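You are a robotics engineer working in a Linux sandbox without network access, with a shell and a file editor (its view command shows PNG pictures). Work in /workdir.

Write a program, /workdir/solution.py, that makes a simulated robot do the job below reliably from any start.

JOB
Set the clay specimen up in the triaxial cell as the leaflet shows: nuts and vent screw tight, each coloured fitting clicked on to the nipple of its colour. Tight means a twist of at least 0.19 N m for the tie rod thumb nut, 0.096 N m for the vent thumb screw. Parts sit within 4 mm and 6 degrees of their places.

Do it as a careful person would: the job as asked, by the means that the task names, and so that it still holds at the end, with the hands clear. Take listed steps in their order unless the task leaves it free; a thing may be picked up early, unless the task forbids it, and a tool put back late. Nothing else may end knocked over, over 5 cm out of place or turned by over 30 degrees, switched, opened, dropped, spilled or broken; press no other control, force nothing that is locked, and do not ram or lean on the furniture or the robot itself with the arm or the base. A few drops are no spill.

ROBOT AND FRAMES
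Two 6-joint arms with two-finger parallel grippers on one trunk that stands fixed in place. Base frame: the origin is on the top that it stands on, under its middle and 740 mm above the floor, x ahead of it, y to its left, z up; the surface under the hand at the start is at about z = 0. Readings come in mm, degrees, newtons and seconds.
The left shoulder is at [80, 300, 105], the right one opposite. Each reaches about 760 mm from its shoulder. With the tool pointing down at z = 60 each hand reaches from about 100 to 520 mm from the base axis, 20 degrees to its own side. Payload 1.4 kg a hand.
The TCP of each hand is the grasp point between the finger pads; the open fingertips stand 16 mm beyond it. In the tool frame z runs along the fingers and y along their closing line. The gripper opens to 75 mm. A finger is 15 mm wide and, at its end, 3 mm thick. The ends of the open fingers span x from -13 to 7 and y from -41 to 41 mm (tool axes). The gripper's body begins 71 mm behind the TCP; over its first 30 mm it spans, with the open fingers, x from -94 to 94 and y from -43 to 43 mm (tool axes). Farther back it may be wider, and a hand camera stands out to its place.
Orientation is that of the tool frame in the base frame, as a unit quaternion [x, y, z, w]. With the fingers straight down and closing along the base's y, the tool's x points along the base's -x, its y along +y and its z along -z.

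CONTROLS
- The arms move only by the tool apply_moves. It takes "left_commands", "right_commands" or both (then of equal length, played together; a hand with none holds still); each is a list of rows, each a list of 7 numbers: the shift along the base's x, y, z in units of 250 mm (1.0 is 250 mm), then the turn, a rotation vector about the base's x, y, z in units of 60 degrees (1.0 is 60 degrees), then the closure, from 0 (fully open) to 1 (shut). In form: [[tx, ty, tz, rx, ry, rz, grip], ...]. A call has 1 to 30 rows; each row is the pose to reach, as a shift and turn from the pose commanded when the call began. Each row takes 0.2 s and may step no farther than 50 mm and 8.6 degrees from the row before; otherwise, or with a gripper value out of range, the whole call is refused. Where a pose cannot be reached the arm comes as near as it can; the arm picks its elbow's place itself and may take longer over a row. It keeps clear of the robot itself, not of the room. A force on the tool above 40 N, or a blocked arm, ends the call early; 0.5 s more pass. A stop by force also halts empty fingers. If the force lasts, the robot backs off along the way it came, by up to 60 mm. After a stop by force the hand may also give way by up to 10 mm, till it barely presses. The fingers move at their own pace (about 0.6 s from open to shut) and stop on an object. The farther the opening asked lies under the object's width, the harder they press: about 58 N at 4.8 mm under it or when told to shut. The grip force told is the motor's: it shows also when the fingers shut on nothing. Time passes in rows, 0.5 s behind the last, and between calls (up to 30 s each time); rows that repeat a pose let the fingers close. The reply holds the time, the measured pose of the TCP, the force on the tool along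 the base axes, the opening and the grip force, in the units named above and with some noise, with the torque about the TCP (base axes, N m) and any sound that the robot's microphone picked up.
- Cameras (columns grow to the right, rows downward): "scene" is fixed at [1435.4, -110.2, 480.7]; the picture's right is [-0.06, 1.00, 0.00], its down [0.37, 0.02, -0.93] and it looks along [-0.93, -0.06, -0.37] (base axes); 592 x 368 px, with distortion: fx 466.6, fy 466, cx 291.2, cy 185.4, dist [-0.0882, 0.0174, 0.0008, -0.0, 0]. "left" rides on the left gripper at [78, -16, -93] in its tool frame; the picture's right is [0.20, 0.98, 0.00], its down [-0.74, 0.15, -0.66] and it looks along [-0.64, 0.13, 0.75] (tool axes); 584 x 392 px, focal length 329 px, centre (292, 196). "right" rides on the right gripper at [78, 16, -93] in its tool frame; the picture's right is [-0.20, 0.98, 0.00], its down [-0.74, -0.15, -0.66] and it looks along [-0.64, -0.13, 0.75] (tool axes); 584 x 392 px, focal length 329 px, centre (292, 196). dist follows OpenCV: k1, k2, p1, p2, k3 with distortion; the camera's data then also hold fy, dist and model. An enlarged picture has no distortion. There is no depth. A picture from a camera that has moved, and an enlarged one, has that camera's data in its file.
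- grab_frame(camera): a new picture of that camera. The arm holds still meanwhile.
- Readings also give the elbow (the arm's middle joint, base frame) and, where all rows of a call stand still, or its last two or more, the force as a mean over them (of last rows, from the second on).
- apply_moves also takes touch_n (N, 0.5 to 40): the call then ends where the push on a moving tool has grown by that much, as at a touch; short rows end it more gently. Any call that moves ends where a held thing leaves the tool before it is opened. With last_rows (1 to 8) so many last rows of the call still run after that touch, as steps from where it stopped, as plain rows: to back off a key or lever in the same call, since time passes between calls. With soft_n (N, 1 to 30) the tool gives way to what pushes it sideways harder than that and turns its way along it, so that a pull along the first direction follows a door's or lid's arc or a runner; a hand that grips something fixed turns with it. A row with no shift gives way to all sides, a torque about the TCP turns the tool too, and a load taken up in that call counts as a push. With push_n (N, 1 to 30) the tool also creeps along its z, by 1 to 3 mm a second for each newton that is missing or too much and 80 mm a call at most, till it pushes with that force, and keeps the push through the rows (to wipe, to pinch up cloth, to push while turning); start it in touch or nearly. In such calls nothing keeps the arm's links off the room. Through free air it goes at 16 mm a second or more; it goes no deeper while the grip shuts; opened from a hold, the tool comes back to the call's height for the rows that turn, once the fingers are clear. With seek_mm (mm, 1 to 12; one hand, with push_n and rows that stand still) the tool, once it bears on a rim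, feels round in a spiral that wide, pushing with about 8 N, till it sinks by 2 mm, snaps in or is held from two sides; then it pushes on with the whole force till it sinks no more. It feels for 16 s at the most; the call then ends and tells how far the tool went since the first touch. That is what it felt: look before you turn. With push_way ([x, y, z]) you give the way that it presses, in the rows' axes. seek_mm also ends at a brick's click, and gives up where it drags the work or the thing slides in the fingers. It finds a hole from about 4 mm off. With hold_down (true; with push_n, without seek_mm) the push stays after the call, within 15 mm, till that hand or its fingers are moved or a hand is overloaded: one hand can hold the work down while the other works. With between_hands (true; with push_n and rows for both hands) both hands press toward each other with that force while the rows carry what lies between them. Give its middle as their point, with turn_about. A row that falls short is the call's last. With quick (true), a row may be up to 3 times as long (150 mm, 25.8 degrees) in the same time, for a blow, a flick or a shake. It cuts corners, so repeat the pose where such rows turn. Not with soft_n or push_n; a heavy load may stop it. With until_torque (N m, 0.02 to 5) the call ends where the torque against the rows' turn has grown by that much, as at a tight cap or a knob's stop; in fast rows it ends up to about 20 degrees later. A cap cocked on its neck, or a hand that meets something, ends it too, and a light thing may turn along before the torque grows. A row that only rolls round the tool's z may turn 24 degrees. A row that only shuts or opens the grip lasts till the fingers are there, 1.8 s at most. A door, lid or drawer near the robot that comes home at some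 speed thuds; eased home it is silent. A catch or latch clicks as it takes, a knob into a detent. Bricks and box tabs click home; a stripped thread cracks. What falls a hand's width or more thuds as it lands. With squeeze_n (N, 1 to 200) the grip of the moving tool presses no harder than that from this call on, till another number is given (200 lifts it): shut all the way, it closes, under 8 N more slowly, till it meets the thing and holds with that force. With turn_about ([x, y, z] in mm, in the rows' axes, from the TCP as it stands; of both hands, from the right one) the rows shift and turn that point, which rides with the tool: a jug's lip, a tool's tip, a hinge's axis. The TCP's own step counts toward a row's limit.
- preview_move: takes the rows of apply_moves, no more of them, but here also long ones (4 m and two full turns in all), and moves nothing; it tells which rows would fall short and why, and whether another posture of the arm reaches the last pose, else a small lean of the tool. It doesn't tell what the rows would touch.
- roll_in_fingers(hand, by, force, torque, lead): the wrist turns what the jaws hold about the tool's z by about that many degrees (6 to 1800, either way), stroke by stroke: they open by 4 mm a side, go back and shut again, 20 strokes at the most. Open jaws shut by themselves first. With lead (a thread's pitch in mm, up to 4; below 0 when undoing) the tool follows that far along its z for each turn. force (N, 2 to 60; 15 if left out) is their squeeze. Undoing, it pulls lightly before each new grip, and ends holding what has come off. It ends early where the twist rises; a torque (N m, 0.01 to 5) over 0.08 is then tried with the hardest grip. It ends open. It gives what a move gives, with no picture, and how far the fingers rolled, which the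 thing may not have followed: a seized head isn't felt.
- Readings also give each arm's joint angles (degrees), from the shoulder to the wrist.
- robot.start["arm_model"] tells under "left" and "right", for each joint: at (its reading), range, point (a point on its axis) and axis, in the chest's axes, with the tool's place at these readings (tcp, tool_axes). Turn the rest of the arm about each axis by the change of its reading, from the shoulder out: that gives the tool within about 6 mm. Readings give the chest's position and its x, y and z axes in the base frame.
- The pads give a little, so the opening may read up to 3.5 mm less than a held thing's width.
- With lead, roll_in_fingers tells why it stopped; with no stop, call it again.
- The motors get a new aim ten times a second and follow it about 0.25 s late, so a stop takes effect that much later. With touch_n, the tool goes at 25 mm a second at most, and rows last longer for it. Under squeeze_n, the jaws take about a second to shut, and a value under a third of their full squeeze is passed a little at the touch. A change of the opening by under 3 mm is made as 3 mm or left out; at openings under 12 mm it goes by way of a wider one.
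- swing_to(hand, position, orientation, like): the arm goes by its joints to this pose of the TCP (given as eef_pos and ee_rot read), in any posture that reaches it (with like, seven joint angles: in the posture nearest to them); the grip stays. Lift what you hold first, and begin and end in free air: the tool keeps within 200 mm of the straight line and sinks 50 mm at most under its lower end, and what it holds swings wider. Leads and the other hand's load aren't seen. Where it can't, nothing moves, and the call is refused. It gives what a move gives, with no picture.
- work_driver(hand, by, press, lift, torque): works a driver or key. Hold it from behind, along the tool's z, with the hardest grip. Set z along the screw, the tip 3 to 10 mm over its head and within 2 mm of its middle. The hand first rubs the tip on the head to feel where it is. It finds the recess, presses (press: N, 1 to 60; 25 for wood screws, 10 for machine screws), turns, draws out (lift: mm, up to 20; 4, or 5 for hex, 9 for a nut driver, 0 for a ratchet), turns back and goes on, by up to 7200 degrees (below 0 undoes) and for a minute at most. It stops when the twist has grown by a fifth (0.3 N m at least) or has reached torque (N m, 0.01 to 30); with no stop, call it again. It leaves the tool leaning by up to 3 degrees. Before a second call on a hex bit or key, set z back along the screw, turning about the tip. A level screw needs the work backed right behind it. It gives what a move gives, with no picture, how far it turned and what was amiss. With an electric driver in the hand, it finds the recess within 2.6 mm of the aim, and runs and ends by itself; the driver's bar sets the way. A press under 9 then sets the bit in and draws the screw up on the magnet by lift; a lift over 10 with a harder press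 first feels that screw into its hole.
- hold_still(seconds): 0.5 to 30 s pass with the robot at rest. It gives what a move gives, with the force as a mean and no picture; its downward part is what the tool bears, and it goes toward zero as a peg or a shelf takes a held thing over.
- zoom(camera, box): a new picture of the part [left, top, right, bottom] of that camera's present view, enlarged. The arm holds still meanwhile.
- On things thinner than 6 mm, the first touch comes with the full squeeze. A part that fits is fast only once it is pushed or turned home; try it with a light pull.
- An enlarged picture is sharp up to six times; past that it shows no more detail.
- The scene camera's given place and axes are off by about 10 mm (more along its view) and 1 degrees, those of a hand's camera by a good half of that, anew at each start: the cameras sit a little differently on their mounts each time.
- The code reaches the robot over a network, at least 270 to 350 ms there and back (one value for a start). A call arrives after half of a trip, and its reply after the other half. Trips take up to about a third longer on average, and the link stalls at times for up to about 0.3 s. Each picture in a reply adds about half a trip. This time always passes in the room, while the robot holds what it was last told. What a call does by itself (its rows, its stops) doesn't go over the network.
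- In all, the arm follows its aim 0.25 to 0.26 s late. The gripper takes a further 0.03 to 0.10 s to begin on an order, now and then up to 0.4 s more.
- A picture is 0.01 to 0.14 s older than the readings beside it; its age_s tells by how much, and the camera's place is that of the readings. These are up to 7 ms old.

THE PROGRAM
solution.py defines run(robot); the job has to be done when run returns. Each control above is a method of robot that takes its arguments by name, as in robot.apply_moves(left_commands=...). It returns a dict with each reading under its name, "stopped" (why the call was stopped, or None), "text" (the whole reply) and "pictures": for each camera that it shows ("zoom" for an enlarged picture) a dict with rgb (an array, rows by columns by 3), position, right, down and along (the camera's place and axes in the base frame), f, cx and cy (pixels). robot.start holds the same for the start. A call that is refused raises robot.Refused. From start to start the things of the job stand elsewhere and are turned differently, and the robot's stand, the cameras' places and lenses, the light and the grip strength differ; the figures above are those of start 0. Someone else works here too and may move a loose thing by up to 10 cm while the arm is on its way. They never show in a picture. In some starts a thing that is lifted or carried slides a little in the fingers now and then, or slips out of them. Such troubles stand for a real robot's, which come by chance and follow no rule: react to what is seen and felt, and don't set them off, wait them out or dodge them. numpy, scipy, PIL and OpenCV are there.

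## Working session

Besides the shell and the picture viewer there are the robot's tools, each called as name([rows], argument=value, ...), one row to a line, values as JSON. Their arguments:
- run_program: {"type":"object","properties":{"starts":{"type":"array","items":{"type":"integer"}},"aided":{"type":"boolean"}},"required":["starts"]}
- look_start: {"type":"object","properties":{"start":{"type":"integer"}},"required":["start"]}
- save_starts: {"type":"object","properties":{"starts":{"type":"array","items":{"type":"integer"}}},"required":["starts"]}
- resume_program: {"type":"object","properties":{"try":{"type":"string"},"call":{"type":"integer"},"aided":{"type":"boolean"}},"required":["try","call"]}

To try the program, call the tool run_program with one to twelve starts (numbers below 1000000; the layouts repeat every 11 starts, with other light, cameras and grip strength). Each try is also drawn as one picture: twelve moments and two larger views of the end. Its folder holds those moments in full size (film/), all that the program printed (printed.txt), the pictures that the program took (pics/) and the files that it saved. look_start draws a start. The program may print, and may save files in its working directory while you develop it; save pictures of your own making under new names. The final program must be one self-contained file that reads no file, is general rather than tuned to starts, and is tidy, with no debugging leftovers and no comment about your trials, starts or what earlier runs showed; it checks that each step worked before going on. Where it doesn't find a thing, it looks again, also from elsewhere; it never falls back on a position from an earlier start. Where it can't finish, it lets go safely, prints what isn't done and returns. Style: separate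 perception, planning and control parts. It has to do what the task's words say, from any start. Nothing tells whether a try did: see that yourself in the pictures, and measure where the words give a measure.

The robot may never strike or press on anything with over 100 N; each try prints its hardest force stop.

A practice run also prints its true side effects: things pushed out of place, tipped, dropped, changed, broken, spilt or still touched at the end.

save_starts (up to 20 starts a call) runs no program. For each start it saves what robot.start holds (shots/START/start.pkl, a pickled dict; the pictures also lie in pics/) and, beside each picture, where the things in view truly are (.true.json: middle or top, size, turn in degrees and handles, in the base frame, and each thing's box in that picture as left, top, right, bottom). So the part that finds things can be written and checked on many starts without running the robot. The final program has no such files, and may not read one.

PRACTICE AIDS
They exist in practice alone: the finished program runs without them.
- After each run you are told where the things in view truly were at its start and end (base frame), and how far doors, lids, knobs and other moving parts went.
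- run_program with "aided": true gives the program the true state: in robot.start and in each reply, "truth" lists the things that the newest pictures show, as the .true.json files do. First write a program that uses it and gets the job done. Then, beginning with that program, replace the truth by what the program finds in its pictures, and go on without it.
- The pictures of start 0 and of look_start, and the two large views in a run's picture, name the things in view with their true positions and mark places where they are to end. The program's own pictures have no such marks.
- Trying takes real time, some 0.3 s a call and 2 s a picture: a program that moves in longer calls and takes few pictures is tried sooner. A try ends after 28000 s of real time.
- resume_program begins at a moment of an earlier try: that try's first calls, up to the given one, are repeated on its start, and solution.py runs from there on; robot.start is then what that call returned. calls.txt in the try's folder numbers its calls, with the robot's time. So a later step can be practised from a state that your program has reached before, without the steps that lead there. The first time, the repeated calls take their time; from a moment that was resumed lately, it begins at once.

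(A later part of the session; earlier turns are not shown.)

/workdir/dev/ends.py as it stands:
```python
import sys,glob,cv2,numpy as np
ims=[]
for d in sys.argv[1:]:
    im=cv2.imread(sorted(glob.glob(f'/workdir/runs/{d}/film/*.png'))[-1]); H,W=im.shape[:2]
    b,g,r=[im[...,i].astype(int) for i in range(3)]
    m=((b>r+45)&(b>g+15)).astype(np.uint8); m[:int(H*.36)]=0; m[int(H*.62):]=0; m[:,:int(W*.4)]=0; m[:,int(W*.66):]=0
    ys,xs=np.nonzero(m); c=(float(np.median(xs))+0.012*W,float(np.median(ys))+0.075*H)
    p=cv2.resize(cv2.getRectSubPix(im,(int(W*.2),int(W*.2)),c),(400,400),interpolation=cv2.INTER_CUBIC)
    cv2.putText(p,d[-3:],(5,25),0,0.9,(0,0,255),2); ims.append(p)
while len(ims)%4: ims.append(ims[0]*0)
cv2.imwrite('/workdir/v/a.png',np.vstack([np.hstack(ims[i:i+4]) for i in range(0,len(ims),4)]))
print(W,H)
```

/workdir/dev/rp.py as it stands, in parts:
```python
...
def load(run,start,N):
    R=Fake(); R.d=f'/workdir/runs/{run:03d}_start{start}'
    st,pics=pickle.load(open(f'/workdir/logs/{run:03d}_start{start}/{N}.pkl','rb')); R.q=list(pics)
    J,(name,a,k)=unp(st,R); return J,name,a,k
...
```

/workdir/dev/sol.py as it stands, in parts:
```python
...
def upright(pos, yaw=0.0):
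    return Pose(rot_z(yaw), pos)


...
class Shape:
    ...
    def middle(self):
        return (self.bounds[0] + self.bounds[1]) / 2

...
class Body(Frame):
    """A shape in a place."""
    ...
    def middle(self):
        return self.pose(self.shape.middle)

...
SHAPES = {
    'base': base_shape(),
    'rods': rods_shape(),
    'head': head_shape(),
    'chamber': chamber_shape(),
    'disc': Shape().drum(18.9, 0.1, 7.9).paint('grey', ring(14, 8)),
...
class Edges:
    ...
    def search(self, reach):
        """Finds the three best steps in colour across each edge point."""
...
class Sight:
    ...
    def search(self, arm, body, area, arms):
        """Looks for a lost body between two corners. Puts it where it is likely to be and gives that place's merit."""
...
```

View /workdir/v/ends085.png

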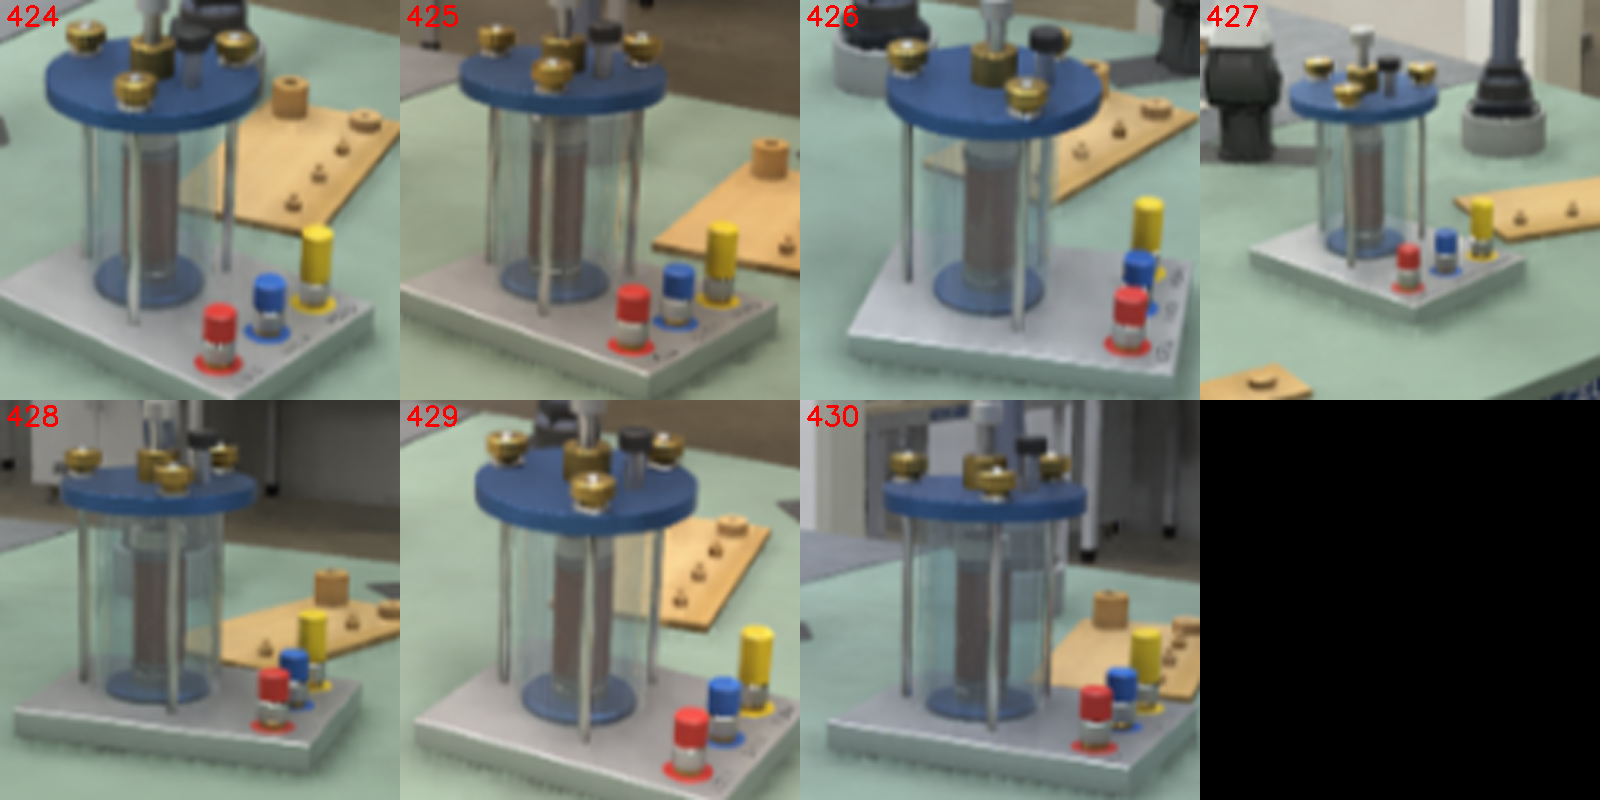

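run_program(starts=[431,432,433,434])

```text
start 431: the program ran to its end; ended at 2285 s after 1375 calls; force stops 0; side effects: none; picture: runs/086_start431/film.png
truly, at the start (base frame, mm): triaxial cell base middle [426.0, -92.0, 99.0], turned 124.0 degrees; porous disc middle [779.0, -273.0, 20.0], turned 120.0 degrees; porous disc middle [744.0, -212.0, 20.0], turned 120.0 degrees; triaxial specimen middle [645.0, -62.0, 38.0], turned 151.0 degrees; loading pad middle [708.0, -152.0, 24.0], turned 120.0 degrees; cell chamber middle [547.0, -238.0, 71.0], turned 146.0 degrees; cell head middle [644.0, -351.0, 18.0], turned 137.0 degrees; loading ram middle [128.0, 158.0, 53.0], turned 122.0 degrees; tie rod thumb nut middle [225.0, 4.0, 16.0], turned 122.0 degrees; tie rod thumb nut middle [193.0, 54.0, 16.0], turned 122.0 degrees; tie rod thumb nut middle [161.0, 105.0, 16.0], turned 122.0 degrees; vent thumb screw middle [187.0, 195.0, 35.0], turned 122.0 degrees; cell line coupler middle [343.0, 177.0, 17.0], turned 109.0 degrees; back line coupler middle [444.0, 130.0, 17.0], turned 118.0 degrees; pore pressure sensor middle [444.0, 197.0, 25.0], turned 135.0 degrees; leaflet middle [446.0, -515.0, 133.0], turned 129.0 degrees
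truly, at the end (base frame, mm): triaxial cell base middle [425.0, -92.0, 99.0], turned 124.0 degrees; porous disc middle [402.0, -108.0, 126.0], turned 98.0 degrees; porous disc middle [403.0, -108.0, 42.0], turned 95.0 degrees; triaxial specimen middle [400.0, -107.0, 84.0], turned 90.0 degrees; loading pad middle [402.0, -108.0, 138.0], turned 100.0 degrees; cell chamber middle [402.0, -107.0, 93.0], turned 174.0 degrees; cell head middle [401.0, -107.0, 181.0], turned 124.0 degrees; tie rod washer middle [354.0, -139.0, 178.0], turned 91.0 degrees; tie rod washer middle [454.0, -133.0, 178.0], turned 92.0 degrees; tie rod washer middle [399.0, -49.0, 178.0], turned 92.0 degrees; loading ram middle [401.0, -107.0, 191.0], turned 74.0 degrees; tie rod thumb nut middle [354.0, -140.0, 188.0], turned 82.0 degrees; tie rod thumb nut middle [454.0, -133.0, 188.0], turned 67.0 degrees; tie rod thumb nut middle [398.0, -49.0, 188.0], turned 50.0 degrees; vent thumb screw middle [429.0, -89.0, 192.0], turned 46.0 degrees; cell line coupler middle [516.0, -94.0, 44.0], turned 98.0 degrees

start 432: the program ran to its end; ended at 2288 s after 1390 calls; force stops 0; side effects: none; picture: runs/086_start432/film.png
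truly, at the start (base frame, mm): triaxial cell base middle [413.0, -122.0, 99.0], turned 147.0 degrees; porous disc middle [773.0, -315.0, 20.0], turned 117.0 degrees; porous disc middle [741.0, -253.0, 20.0], turned 117.0 degrees; triaxial specimen middle [631.0, -25.0, 38.0], turned 157.0 degrees; loading pad middle [710.0, -190.0, 24.0], turned 117.0 degrees; cell chamber middle [556.0, -274.0, 71.0], turned 143.0 degrees; cell head middle [644.0, -413.0, 18.0], turned 136.0 degrees; tie rod washer middle [306.0, 62.0, 19.0], turned 145.0 degrees; tie rod washer middle [257.0, 97.0, 19.0], turned 145.0 degrees; loading ram middle [117.0, 111.0, 53.0], turned 145.0 degrees; tie rod thumb nut middle [265.0, 5.0, 16.0], turned 145.0 degrees; tie rod thumb nut middle [216.0, 40.0, 16.0], turned 145.0 degrees; tie rod thumb nut middle [167.0, 75.0, 16.0], turned 145.0 degrees; vent thumb screw middle [158.0, 168.0, 35.0], turned 145.0 degrees; cell line coupler middle [350.0, 212.0, 17.0], turned 169.0 degrees; back line coupler middle [455.0, 73.0, 17.0], turned 161.0 degrees
truly, at the end (base frame, mm): triaxial cell base middle [413.0, -122.0, 99.0], turned 147.0 degrees; porous disc middle [399.0, -145.0, 126.0], turned 102.0 degrees; porous disc middle [398.0, -145.0, 42.0], turned 96.0 degrees; triaxial specimen middle [399.0, -145.0, 84.0], turned 146.0 degrees; loading pad middle [399.0, -146.0, 138.0], turned 125.0 degrees; cell chamber middle [397.0, -145.0, 93.0], turned 149.0 degrees; cell head middle [398.0, -146.0, 182.0], turned 147.0 degrees; tie rod washer middle [365.0, -193.0, 178.0], turned 108.0 degrees; tie rod washer middle [455.0, -148.0, 179.0], turned 93.0 degrees; tie rod washer middle [372.0, -93.0, 178.0], turned 102.0 degrees; loading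 ram middle [398.0, -145.0, 191.0], turned 85.0 degrees; tie rod thumb nut middle [456.0, -148.0, 188.0], turned 161.0 degrees; tie rod thumb nut middle [366.0, -193.0, 188.0], turned 96.0 degrees; tie rod thumb nut middle [372.0, -93.0, 188.0], turned 27.0 degrees; vent thumb screw middle [416.0, -118.0, 192.0], turned 43.0 degrees; cell line coupler middle [497.0, -88.0, 44.0], turned 145.0 degrees

start 433: the program ran to its end; ended at 2490 s after 1484 calls; force stops 0; side effects: none; picture: runs/086_start433/film.png
truly, at the start (base frame, mm): triaxial cell base middle [431.0, -95.0, 99.0], turned 152.0 degrees; porous disc middle [746.0, -243.0, 20.0], turned 140.0 degrees; porous disc middle [692.0, -198.0, 20.0], turned 140.0 degrees; triaxial specimen middle [602.0, -16.0, 38.0], turned 128.0 degrees; loading pad middle [639.0, -153.0, 24.0], turned 140.0 degrees; cell chamber middle [578.0, -234.0, 71.0], turned 144.0 degrees; cell head middle [640.0, -374.0, 18.0], turned 136.0 degrees; tie rod washer middle [296.0, 60.0, 19.0], turned 162.0 degrees; tie rod washer middle [239.0, 78.0, 19.0], turned 162.0 degrees; loading ram middle [101.0, 49.0, 53.0], turned 162.0 degrees; tie rod thumb nut middle [274.0, -7.0, 16.0], turned 162.0 degrees; tie rod thumb nut middle [217.0, 11.0, 16.0], turned 162.0 degrees; tie rod thumb nut middle [160.0, 30.0, 16.0], turned 162.0 degrees; vent thumb screw middle [123.0, 116.0, 35.0], turned 162.0 degrees; cell line coupler middle [336.0, 165.0, 17.0], turned 133.0 degrees; back line coupler middle [461.0, 92.0, 17.0], turned 145.0 degrees
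truly, at the end (base frame, mm): triaxial cell base middle [430.0, -95.0, 99.0], turned 152.0 degrees; porous disc middle [418.0, -120.0, 126.0], turned 127.0 degrees; porous disc middle [419.0, -120.0, 42.0], turned 118.0 degrees; triaxial specimen middle [420.0, -119.0, 84.0], turned 63.0 degrees; loading pad middle [418.0, -120.0, 138.0], turned 129.0 degrees; cell chamber middle [417.0, -120.0, 93.0], turned 157.0 degrees; cell head middle [417.0, -120.0, 181.0], turned 152.0 degrees; tie rod washer middle [475.0, -118.0, 178.0], turned 143.0 degrees; tie rod washer middle [387.0, -70.0, 178.0], turned 98.0 degrees; loading ram middle [417.0, -120.0, 191.0], turned 108.0 degrees; tie rod thumb nut middle [387.0, -70.0, 188.0], turned -113.0 degrees; tie rod thumb nut middle [390.0, -171.0, 188.0], turned 110.0 degrees; tie rod thumb nut middle [475.0, -118.0, 188.0], turned 87.0 degrees; vent thumb screw middle [433.0, -91.0, 192.0], turned 100.0 degrees; cell line coupler middle [511.0, -54.0, 44.0], turned 121.0 degrees; back line coupler middle [466.0, -30.0, 44.0], turned 133.0 degrees

start 434: the program ran to its end; ended at 2330 s after 1463 calls; force stops 0; side effects: none; picture: runs/086_start434/film.png
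truly, at the start (base frame, mm): triaxial cell base middle [421.0, -128.0, 99.0], turned 131.0 degrees; porous disc middle [762.0, -256.0, 20.0], turned 133.0 degrees; porous disc middle [714.0, -205.0, 20.0], turned 133.0 degrees; triaxial specimen middle [589.0, 15.0, 38.0], turned 127.0 degrees; loading pad middle [667.0, -154.0, 24.0], turned 133.0 degrees; cell chamber middle [569.0, -240.0, 71.0], turned 134.0 degrees; cell head middle [663.0, -366.0, 18.0], turned 135.0 degrees; loading ram middle [128.0, 81.0, 53.0], turned 144.0 degrees; tie rod thumb nut middle [275.0, -27.0, 16.0], turned 144.0 degrees; tie rod thumb nut middle [227.0, 8.0, 16.0], turned 144.0 degrees; tie rod thumb nut middle [178.0, 44.0, 16.0], turned 144.0 degrees; vent thumb screw middle [170.0, 137.0, 35.0], turned 144.0 degrees; cell line coupler middle [444.0, 171.0, 17.0], turned 120.0 degrees; back line coupler middle [428.0, 120.0, 17.0], turned 149.0 degrees; pore pressure sensor middle [389.0, 59.0, 25.0], turned 164.0 degrees; leaflet middle [403.0, -531.0, 133.0], turned 135.0 degrees
truly, at the end (base frame, mm): triaxial cell base middle [420.0, -128.0, 99.0], turned 131.0 degrees; porous disc middle [400.0, -146.0, 126.0], turned 130.0 degrees; porous disc middle [400.0, -146.0, 42.0], turned 131.0 degrees; triaxial specimen middle [400.0, -146.0, 84.0], turned 95.0 degrees; loading pad middle [399.0, -146.0, 138.0], turned 107.0 degrees; cell chamber middle [399.0, -147.0, 93.0], turned 129.0 degrees; cell head middle [399.0, -146.0, 181.0], turned 131.0 degrees; tie rod washer middle [454.0, -165.0, 178.0], turned 113.0 degrees; tie rod washer middle [355.0, -184.0, 178.0], turned 102.0 degrees; tie rod washer middle [388.0, -89.0, 178.0], turned 109.0 degrees; loading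 ram middle [398.0, -147.0, 191.0], turned 87.0 degrees; tie rod thumb nut middle [454.0, -165.0, 188.0], turned 103.0 degrees; tie rod thumb nut middle [356.0, -184.0, 188.0], turned 93.0 degrees; tie rod thumb nut middle [389.0, -89.0, 188.0], turned 27.0 degrees; vent thumb screw middle [424.0, -125.0, 192.0], turned 36.0 degrees; cell line coupler middle [511.0, -119.0, 44.0], turned 97.0 degrees
```

```bash
cd /workdir; python3 dev/ends.py 086_start43{1,2,3,4}; cp v/a.png v/ends086.png; for s in 431 432 433 434; do echo "$s printed: [$(cat runs/086_start$s/printed.txt)]"; done
python3 - <<'EOF'
import glob
for d in sorted(glob.glob('/workdir/runs/08[56]_start*')):
    L=[l.split() for l in open(d+'/calls.txt') if l.strip()]
    out=[];run=0
    for i,l in enumerate(L):
        if l[-1]=='zoom': run+=1
        else:
            if run>=6 and i>20: out.append((int(L[i-run][0]),float(L[i-run][1]),run))
            run=0
    sw=[(int(l[0]),l[1]) for l in L if l[-1]=='swing_to']
    print(d[-3:],len(L),'panoramas',out,'swings',len(sw),[s for s in sw[2:] if float(s[1])<1500])
EOF
```

```text
640 400
431 printed: []
432 printed: []
433 printed: []
434 printed: []
424 1413 panoramas [(558, 857.5, 12)] swings 10 []
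425 1387 panoramas [] swings 10 []
426 1434 panoramas [(942, 1491.1, 12)] swings 10 []
427 1417 panoramas [(819, 1268.2, 12)] swings 10 []
428 1513 panoramas [] swings 13 []
429 1497 panoramas [] swings 14 [(100, '188.7')]
430 1536 panoramas [(359, 580.9, 12), (410, 665.1, 12)] swings 11 [(355, '575.6')]
431 1375 panoramas [] swings 10 []
432 1390 panoramas [] swings 10 []
433 1484 panoramas [(873, 1312.0, 12), (980, 1523.3, 12), (1091, 1749.1, 12)] swings 11 [(869, '1307.1')]
434 1463 panoramas [(547, 784.8, 12), (563, 798.5, 12)] swings 13 []
```

View /workdir/v/ends086.png

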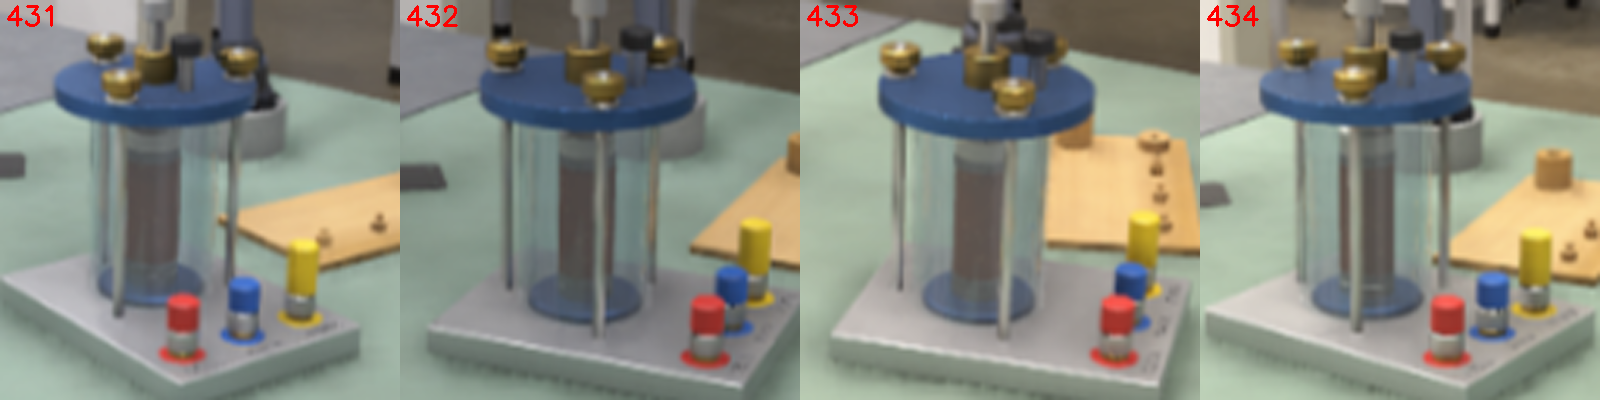

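```bash
cd /workdir && cat > dev/ev.py <<'EOF'
import sys,glob,os,cv2,numpy as np
rows=[]
for x in sys.argv[1:]:
    d,c=x.split(':'); c=int(c); D=f'/workdir/runs/{d}'
    fs=sorted(glob.glob(D+'/pics/*.png'),key=lambda f:int(os.path.basename(f).split('_')[0]))[3:]
    L=[l.split() for l in open(D+'/calls.txt') if l.strip()]
    calls=[(int(l[0]),l[1]) for l in L if l[-1] in('zoom','grab_frame')]
    if len(fs)!=len(calls): print(d,'mismatch',len(fs),len(calls))
    i=[n for n,_ in calls].index(c); row=[]
    for k in (i-5,i-4,i-3,i-2,i-1,i+12):
        p=cv2.resize(cv2.imread(fs[k]),(320,215),interpolation=cv2.INTER_AREA)
        cv2.putText(p,f'{d[-3:]} c{calls[k][0]} t{calls[k][1]}',(3,16),0,0.55,(0,0,255),2); row.append(p)
    rows.append(np.hstack(row))
cv2.imwrite('/workdir/v/a.png',np.vstack(rows))
EOF
python3 dev/ev.py 085_start424:558 085_start426:942 085_start427:819 085_start430:359 085_start430:410; cp v/a.png v/e1.png; python3 dev/ev.py 086_start433:873 086_start433:980 086_start433:1091 086_start434:547 086_start434:563; cp v/a.png v/e2.png; sed -n 88,104p runs/085_start429/calls.txt | tr '\n' ';'
```

```text
88 165.9 s apply_moves;89 167.8 s hold_still;90 170.6 s apply_moves;91 173.3 s apply_moves;92 175.1 s hold_still;93 176.4 s apply_moves;94 178.2 s apply_moves;95 179.9 s apply_moves;96 181.5 s apply_moves;97 183.4 s apply_moves;98 185.9 s apply_moves;99 187.3 s apply_moves;100 188.7 s swing_to;101 191.4 s apply_moves;102 193.0 s hold_still;103 193.3 s zoom;104 193.8 s zoom;
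```

View /workdir/v/e1.png

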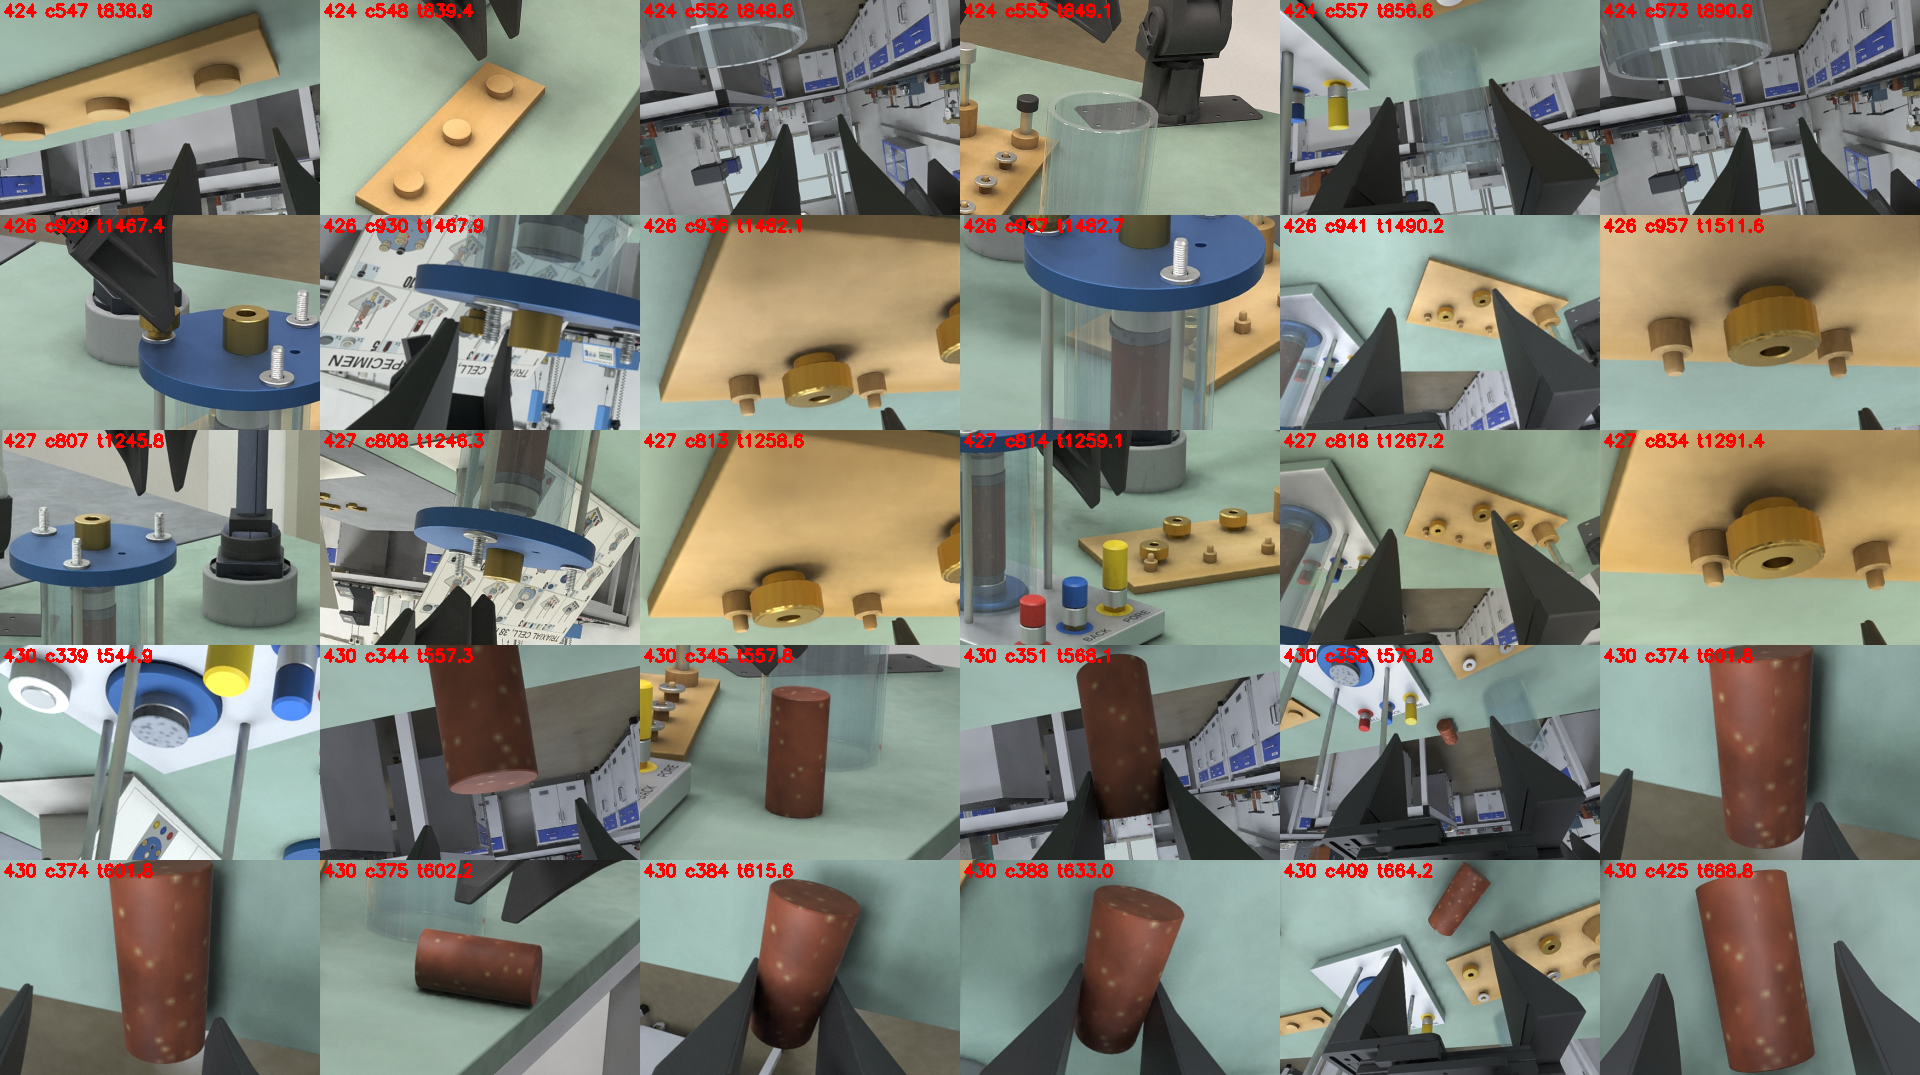

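View /workdir/v/e2.png

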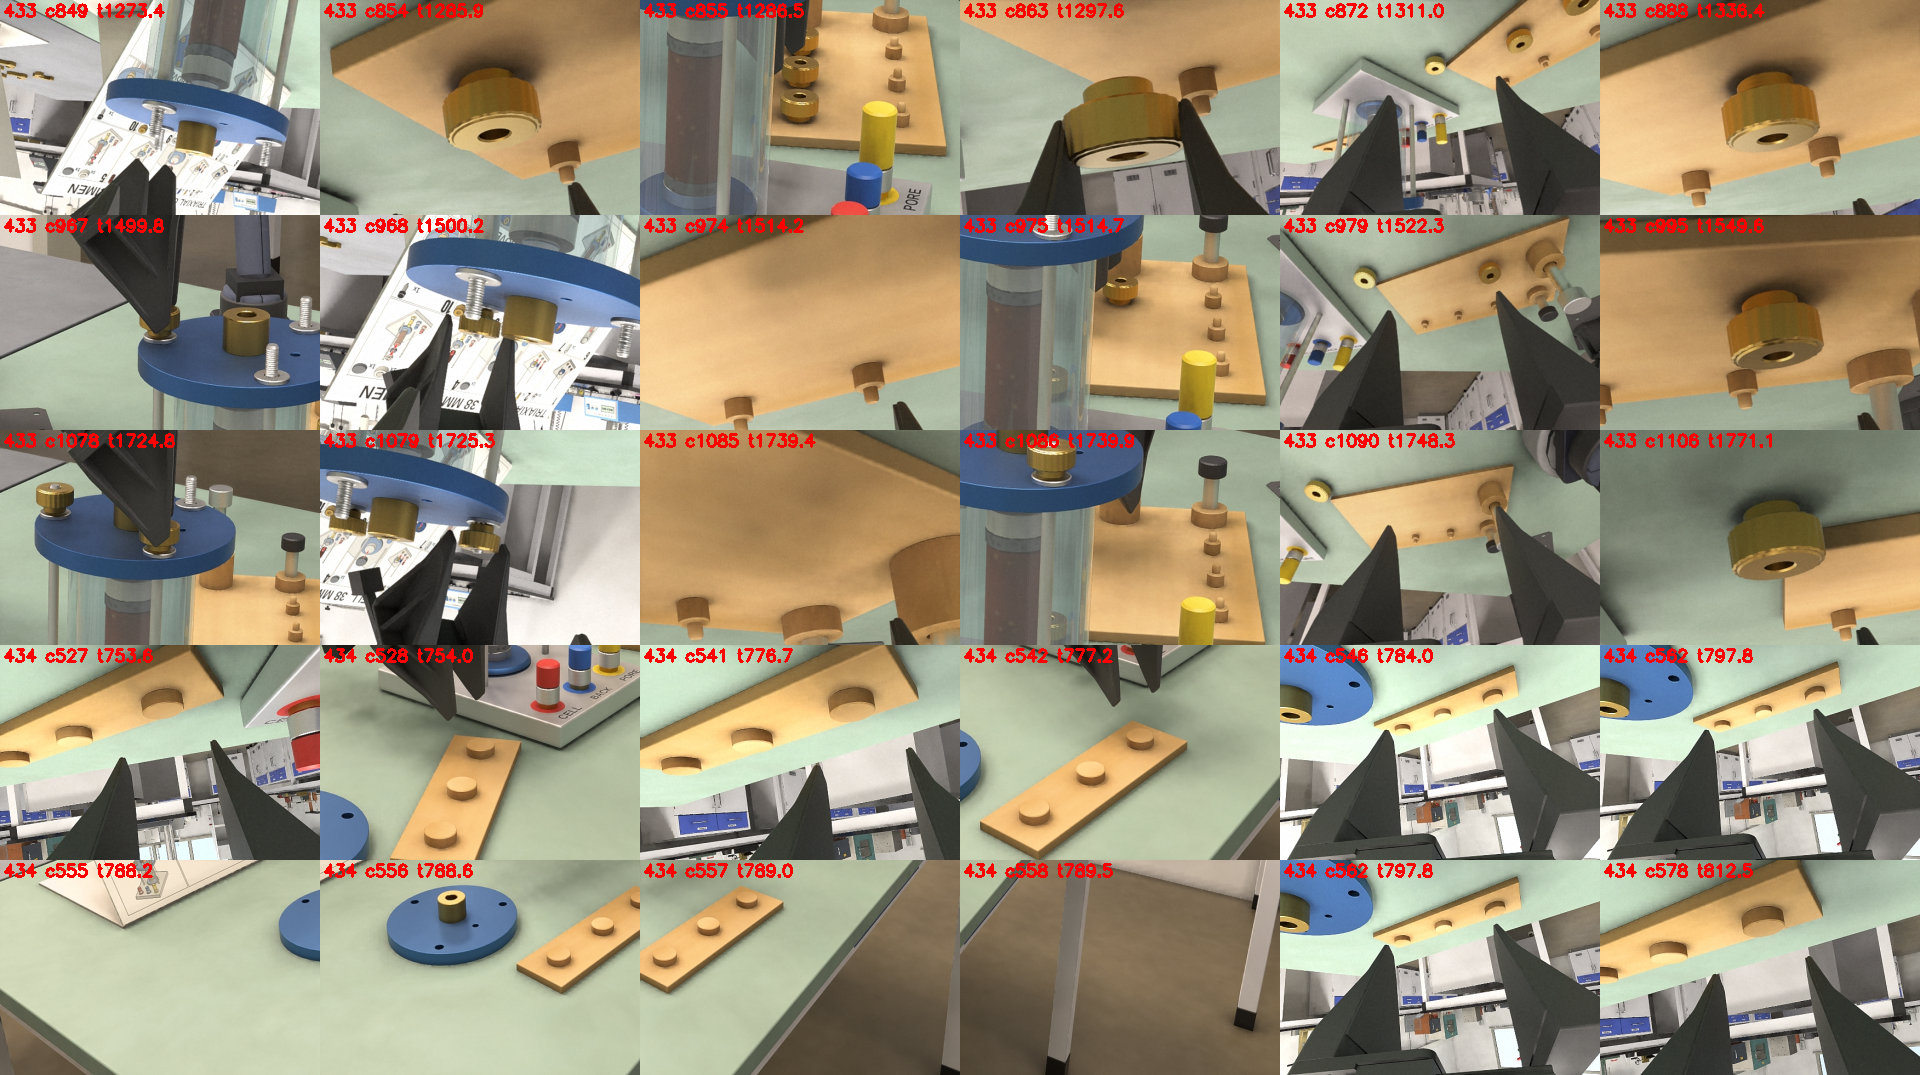

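```bash
cd /workdir && grep -HnE 'search#' logs/082_start415/log.txt logs/082_start422/log.txt | cut -c1-140; grep -lE 'nut slipped' logs/0[6-8]*/log.txt; cd dev; cat > t21.py <<'EOF'
from rp import *
for x in sys.argv[1:]:
    run,st,N=map(int,x.split(':'))
    for name in ('nut','washer'):
        J,_,a,k=load(run,st,N); S=J.sight
        top=J.top(); b=Body(name,SHAPES[name],upright(top*(1,1,0)+(-60,60,0))); b.lost=True; S.bodies.append(b)
        area=np.array([top[:2]-170,top[:2]+170])
        m=S.search(a[0],b,area,a[3])
        print(x,name,round(m,2),b.middle.round(),'lost',b.lost,[o.middle.round().tolist() for o in S.bodies if o.name==name and o is not b],flush=True)
EOF
```

```text
logs/082_start415/log.txt:721:  search#182 c1881 0.63 [0.95] 10s ram[ 0.  -6.2  8.6]0
logs/082_start422/log.txt:586:  search#147 c1435 0.6 [0.82] 12s ram[ 0.6 -3.7  7.3]0
logs/082_start422/log.txt:596:  search#149 c1469 0.65 [0.81] 8s ram[ 0.8 -5.4  7.1]-0
logs/064_start341/log.txt
logs/065_start352/log.txt
logs/068_start379/log.txt
logs/072_start1002/log.txt
logs/072_start1007/log.txt
logs/080_start410/log.txt
```

```bash
cd /workdir/dev && time timeout 400 python3 t21.py 82:415:182 82:422:147 82:422:149
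```

```text
82:415:182 nut 0.59 [297.  56.  21.] lost False [[424.0, -131.0, 186.0], [430.0, -31.0, 186.0], [514.0, -86.0, 187.0]]
82:415:182 washer 0.71 [475.  56.  23.] lost False [[430.0, -31.0, 177.0], [424.0, -131.0, 177.0], [514.0, -87.0, 178.0]]
82:422:147 nut 0.51 [ 381. -116.  184.] lost False [[389.0, -169.0, 187.0], [474.0, -116.0, 187.0], [386.0, -69.0, 187.0]]
82:422:147 washer 0.35 [ 377. -275.    2.] lost True [[389.0, -169.0, 178.0], [474.0, -117.0, 178.0], [385.0, -69.0, 178.0]]
82:422:149 nut 0.5 [ 381. -116.  184.] lost False [[389.0, -169.0, 187.0], [474.0, -116.0, 187.0], [386.0, -69.0, 187.0]]
82:422:149 washer 0.42 [ 380. -277.    1.] lost True [[389.0, -169.0, 178.0], [474.0, -117.0, 178.0], [385.0, -69.0, 178.0]]
real	0m47.017s
user	0m46.915s
sys	0m0.474s
```

```bash
cd /workdir/dev && python3 launch.py && cmp sol.py real_085.py && echo "same source"
```

```text
smoke ok
/workdir/dev/frozen/30141043
same source
```

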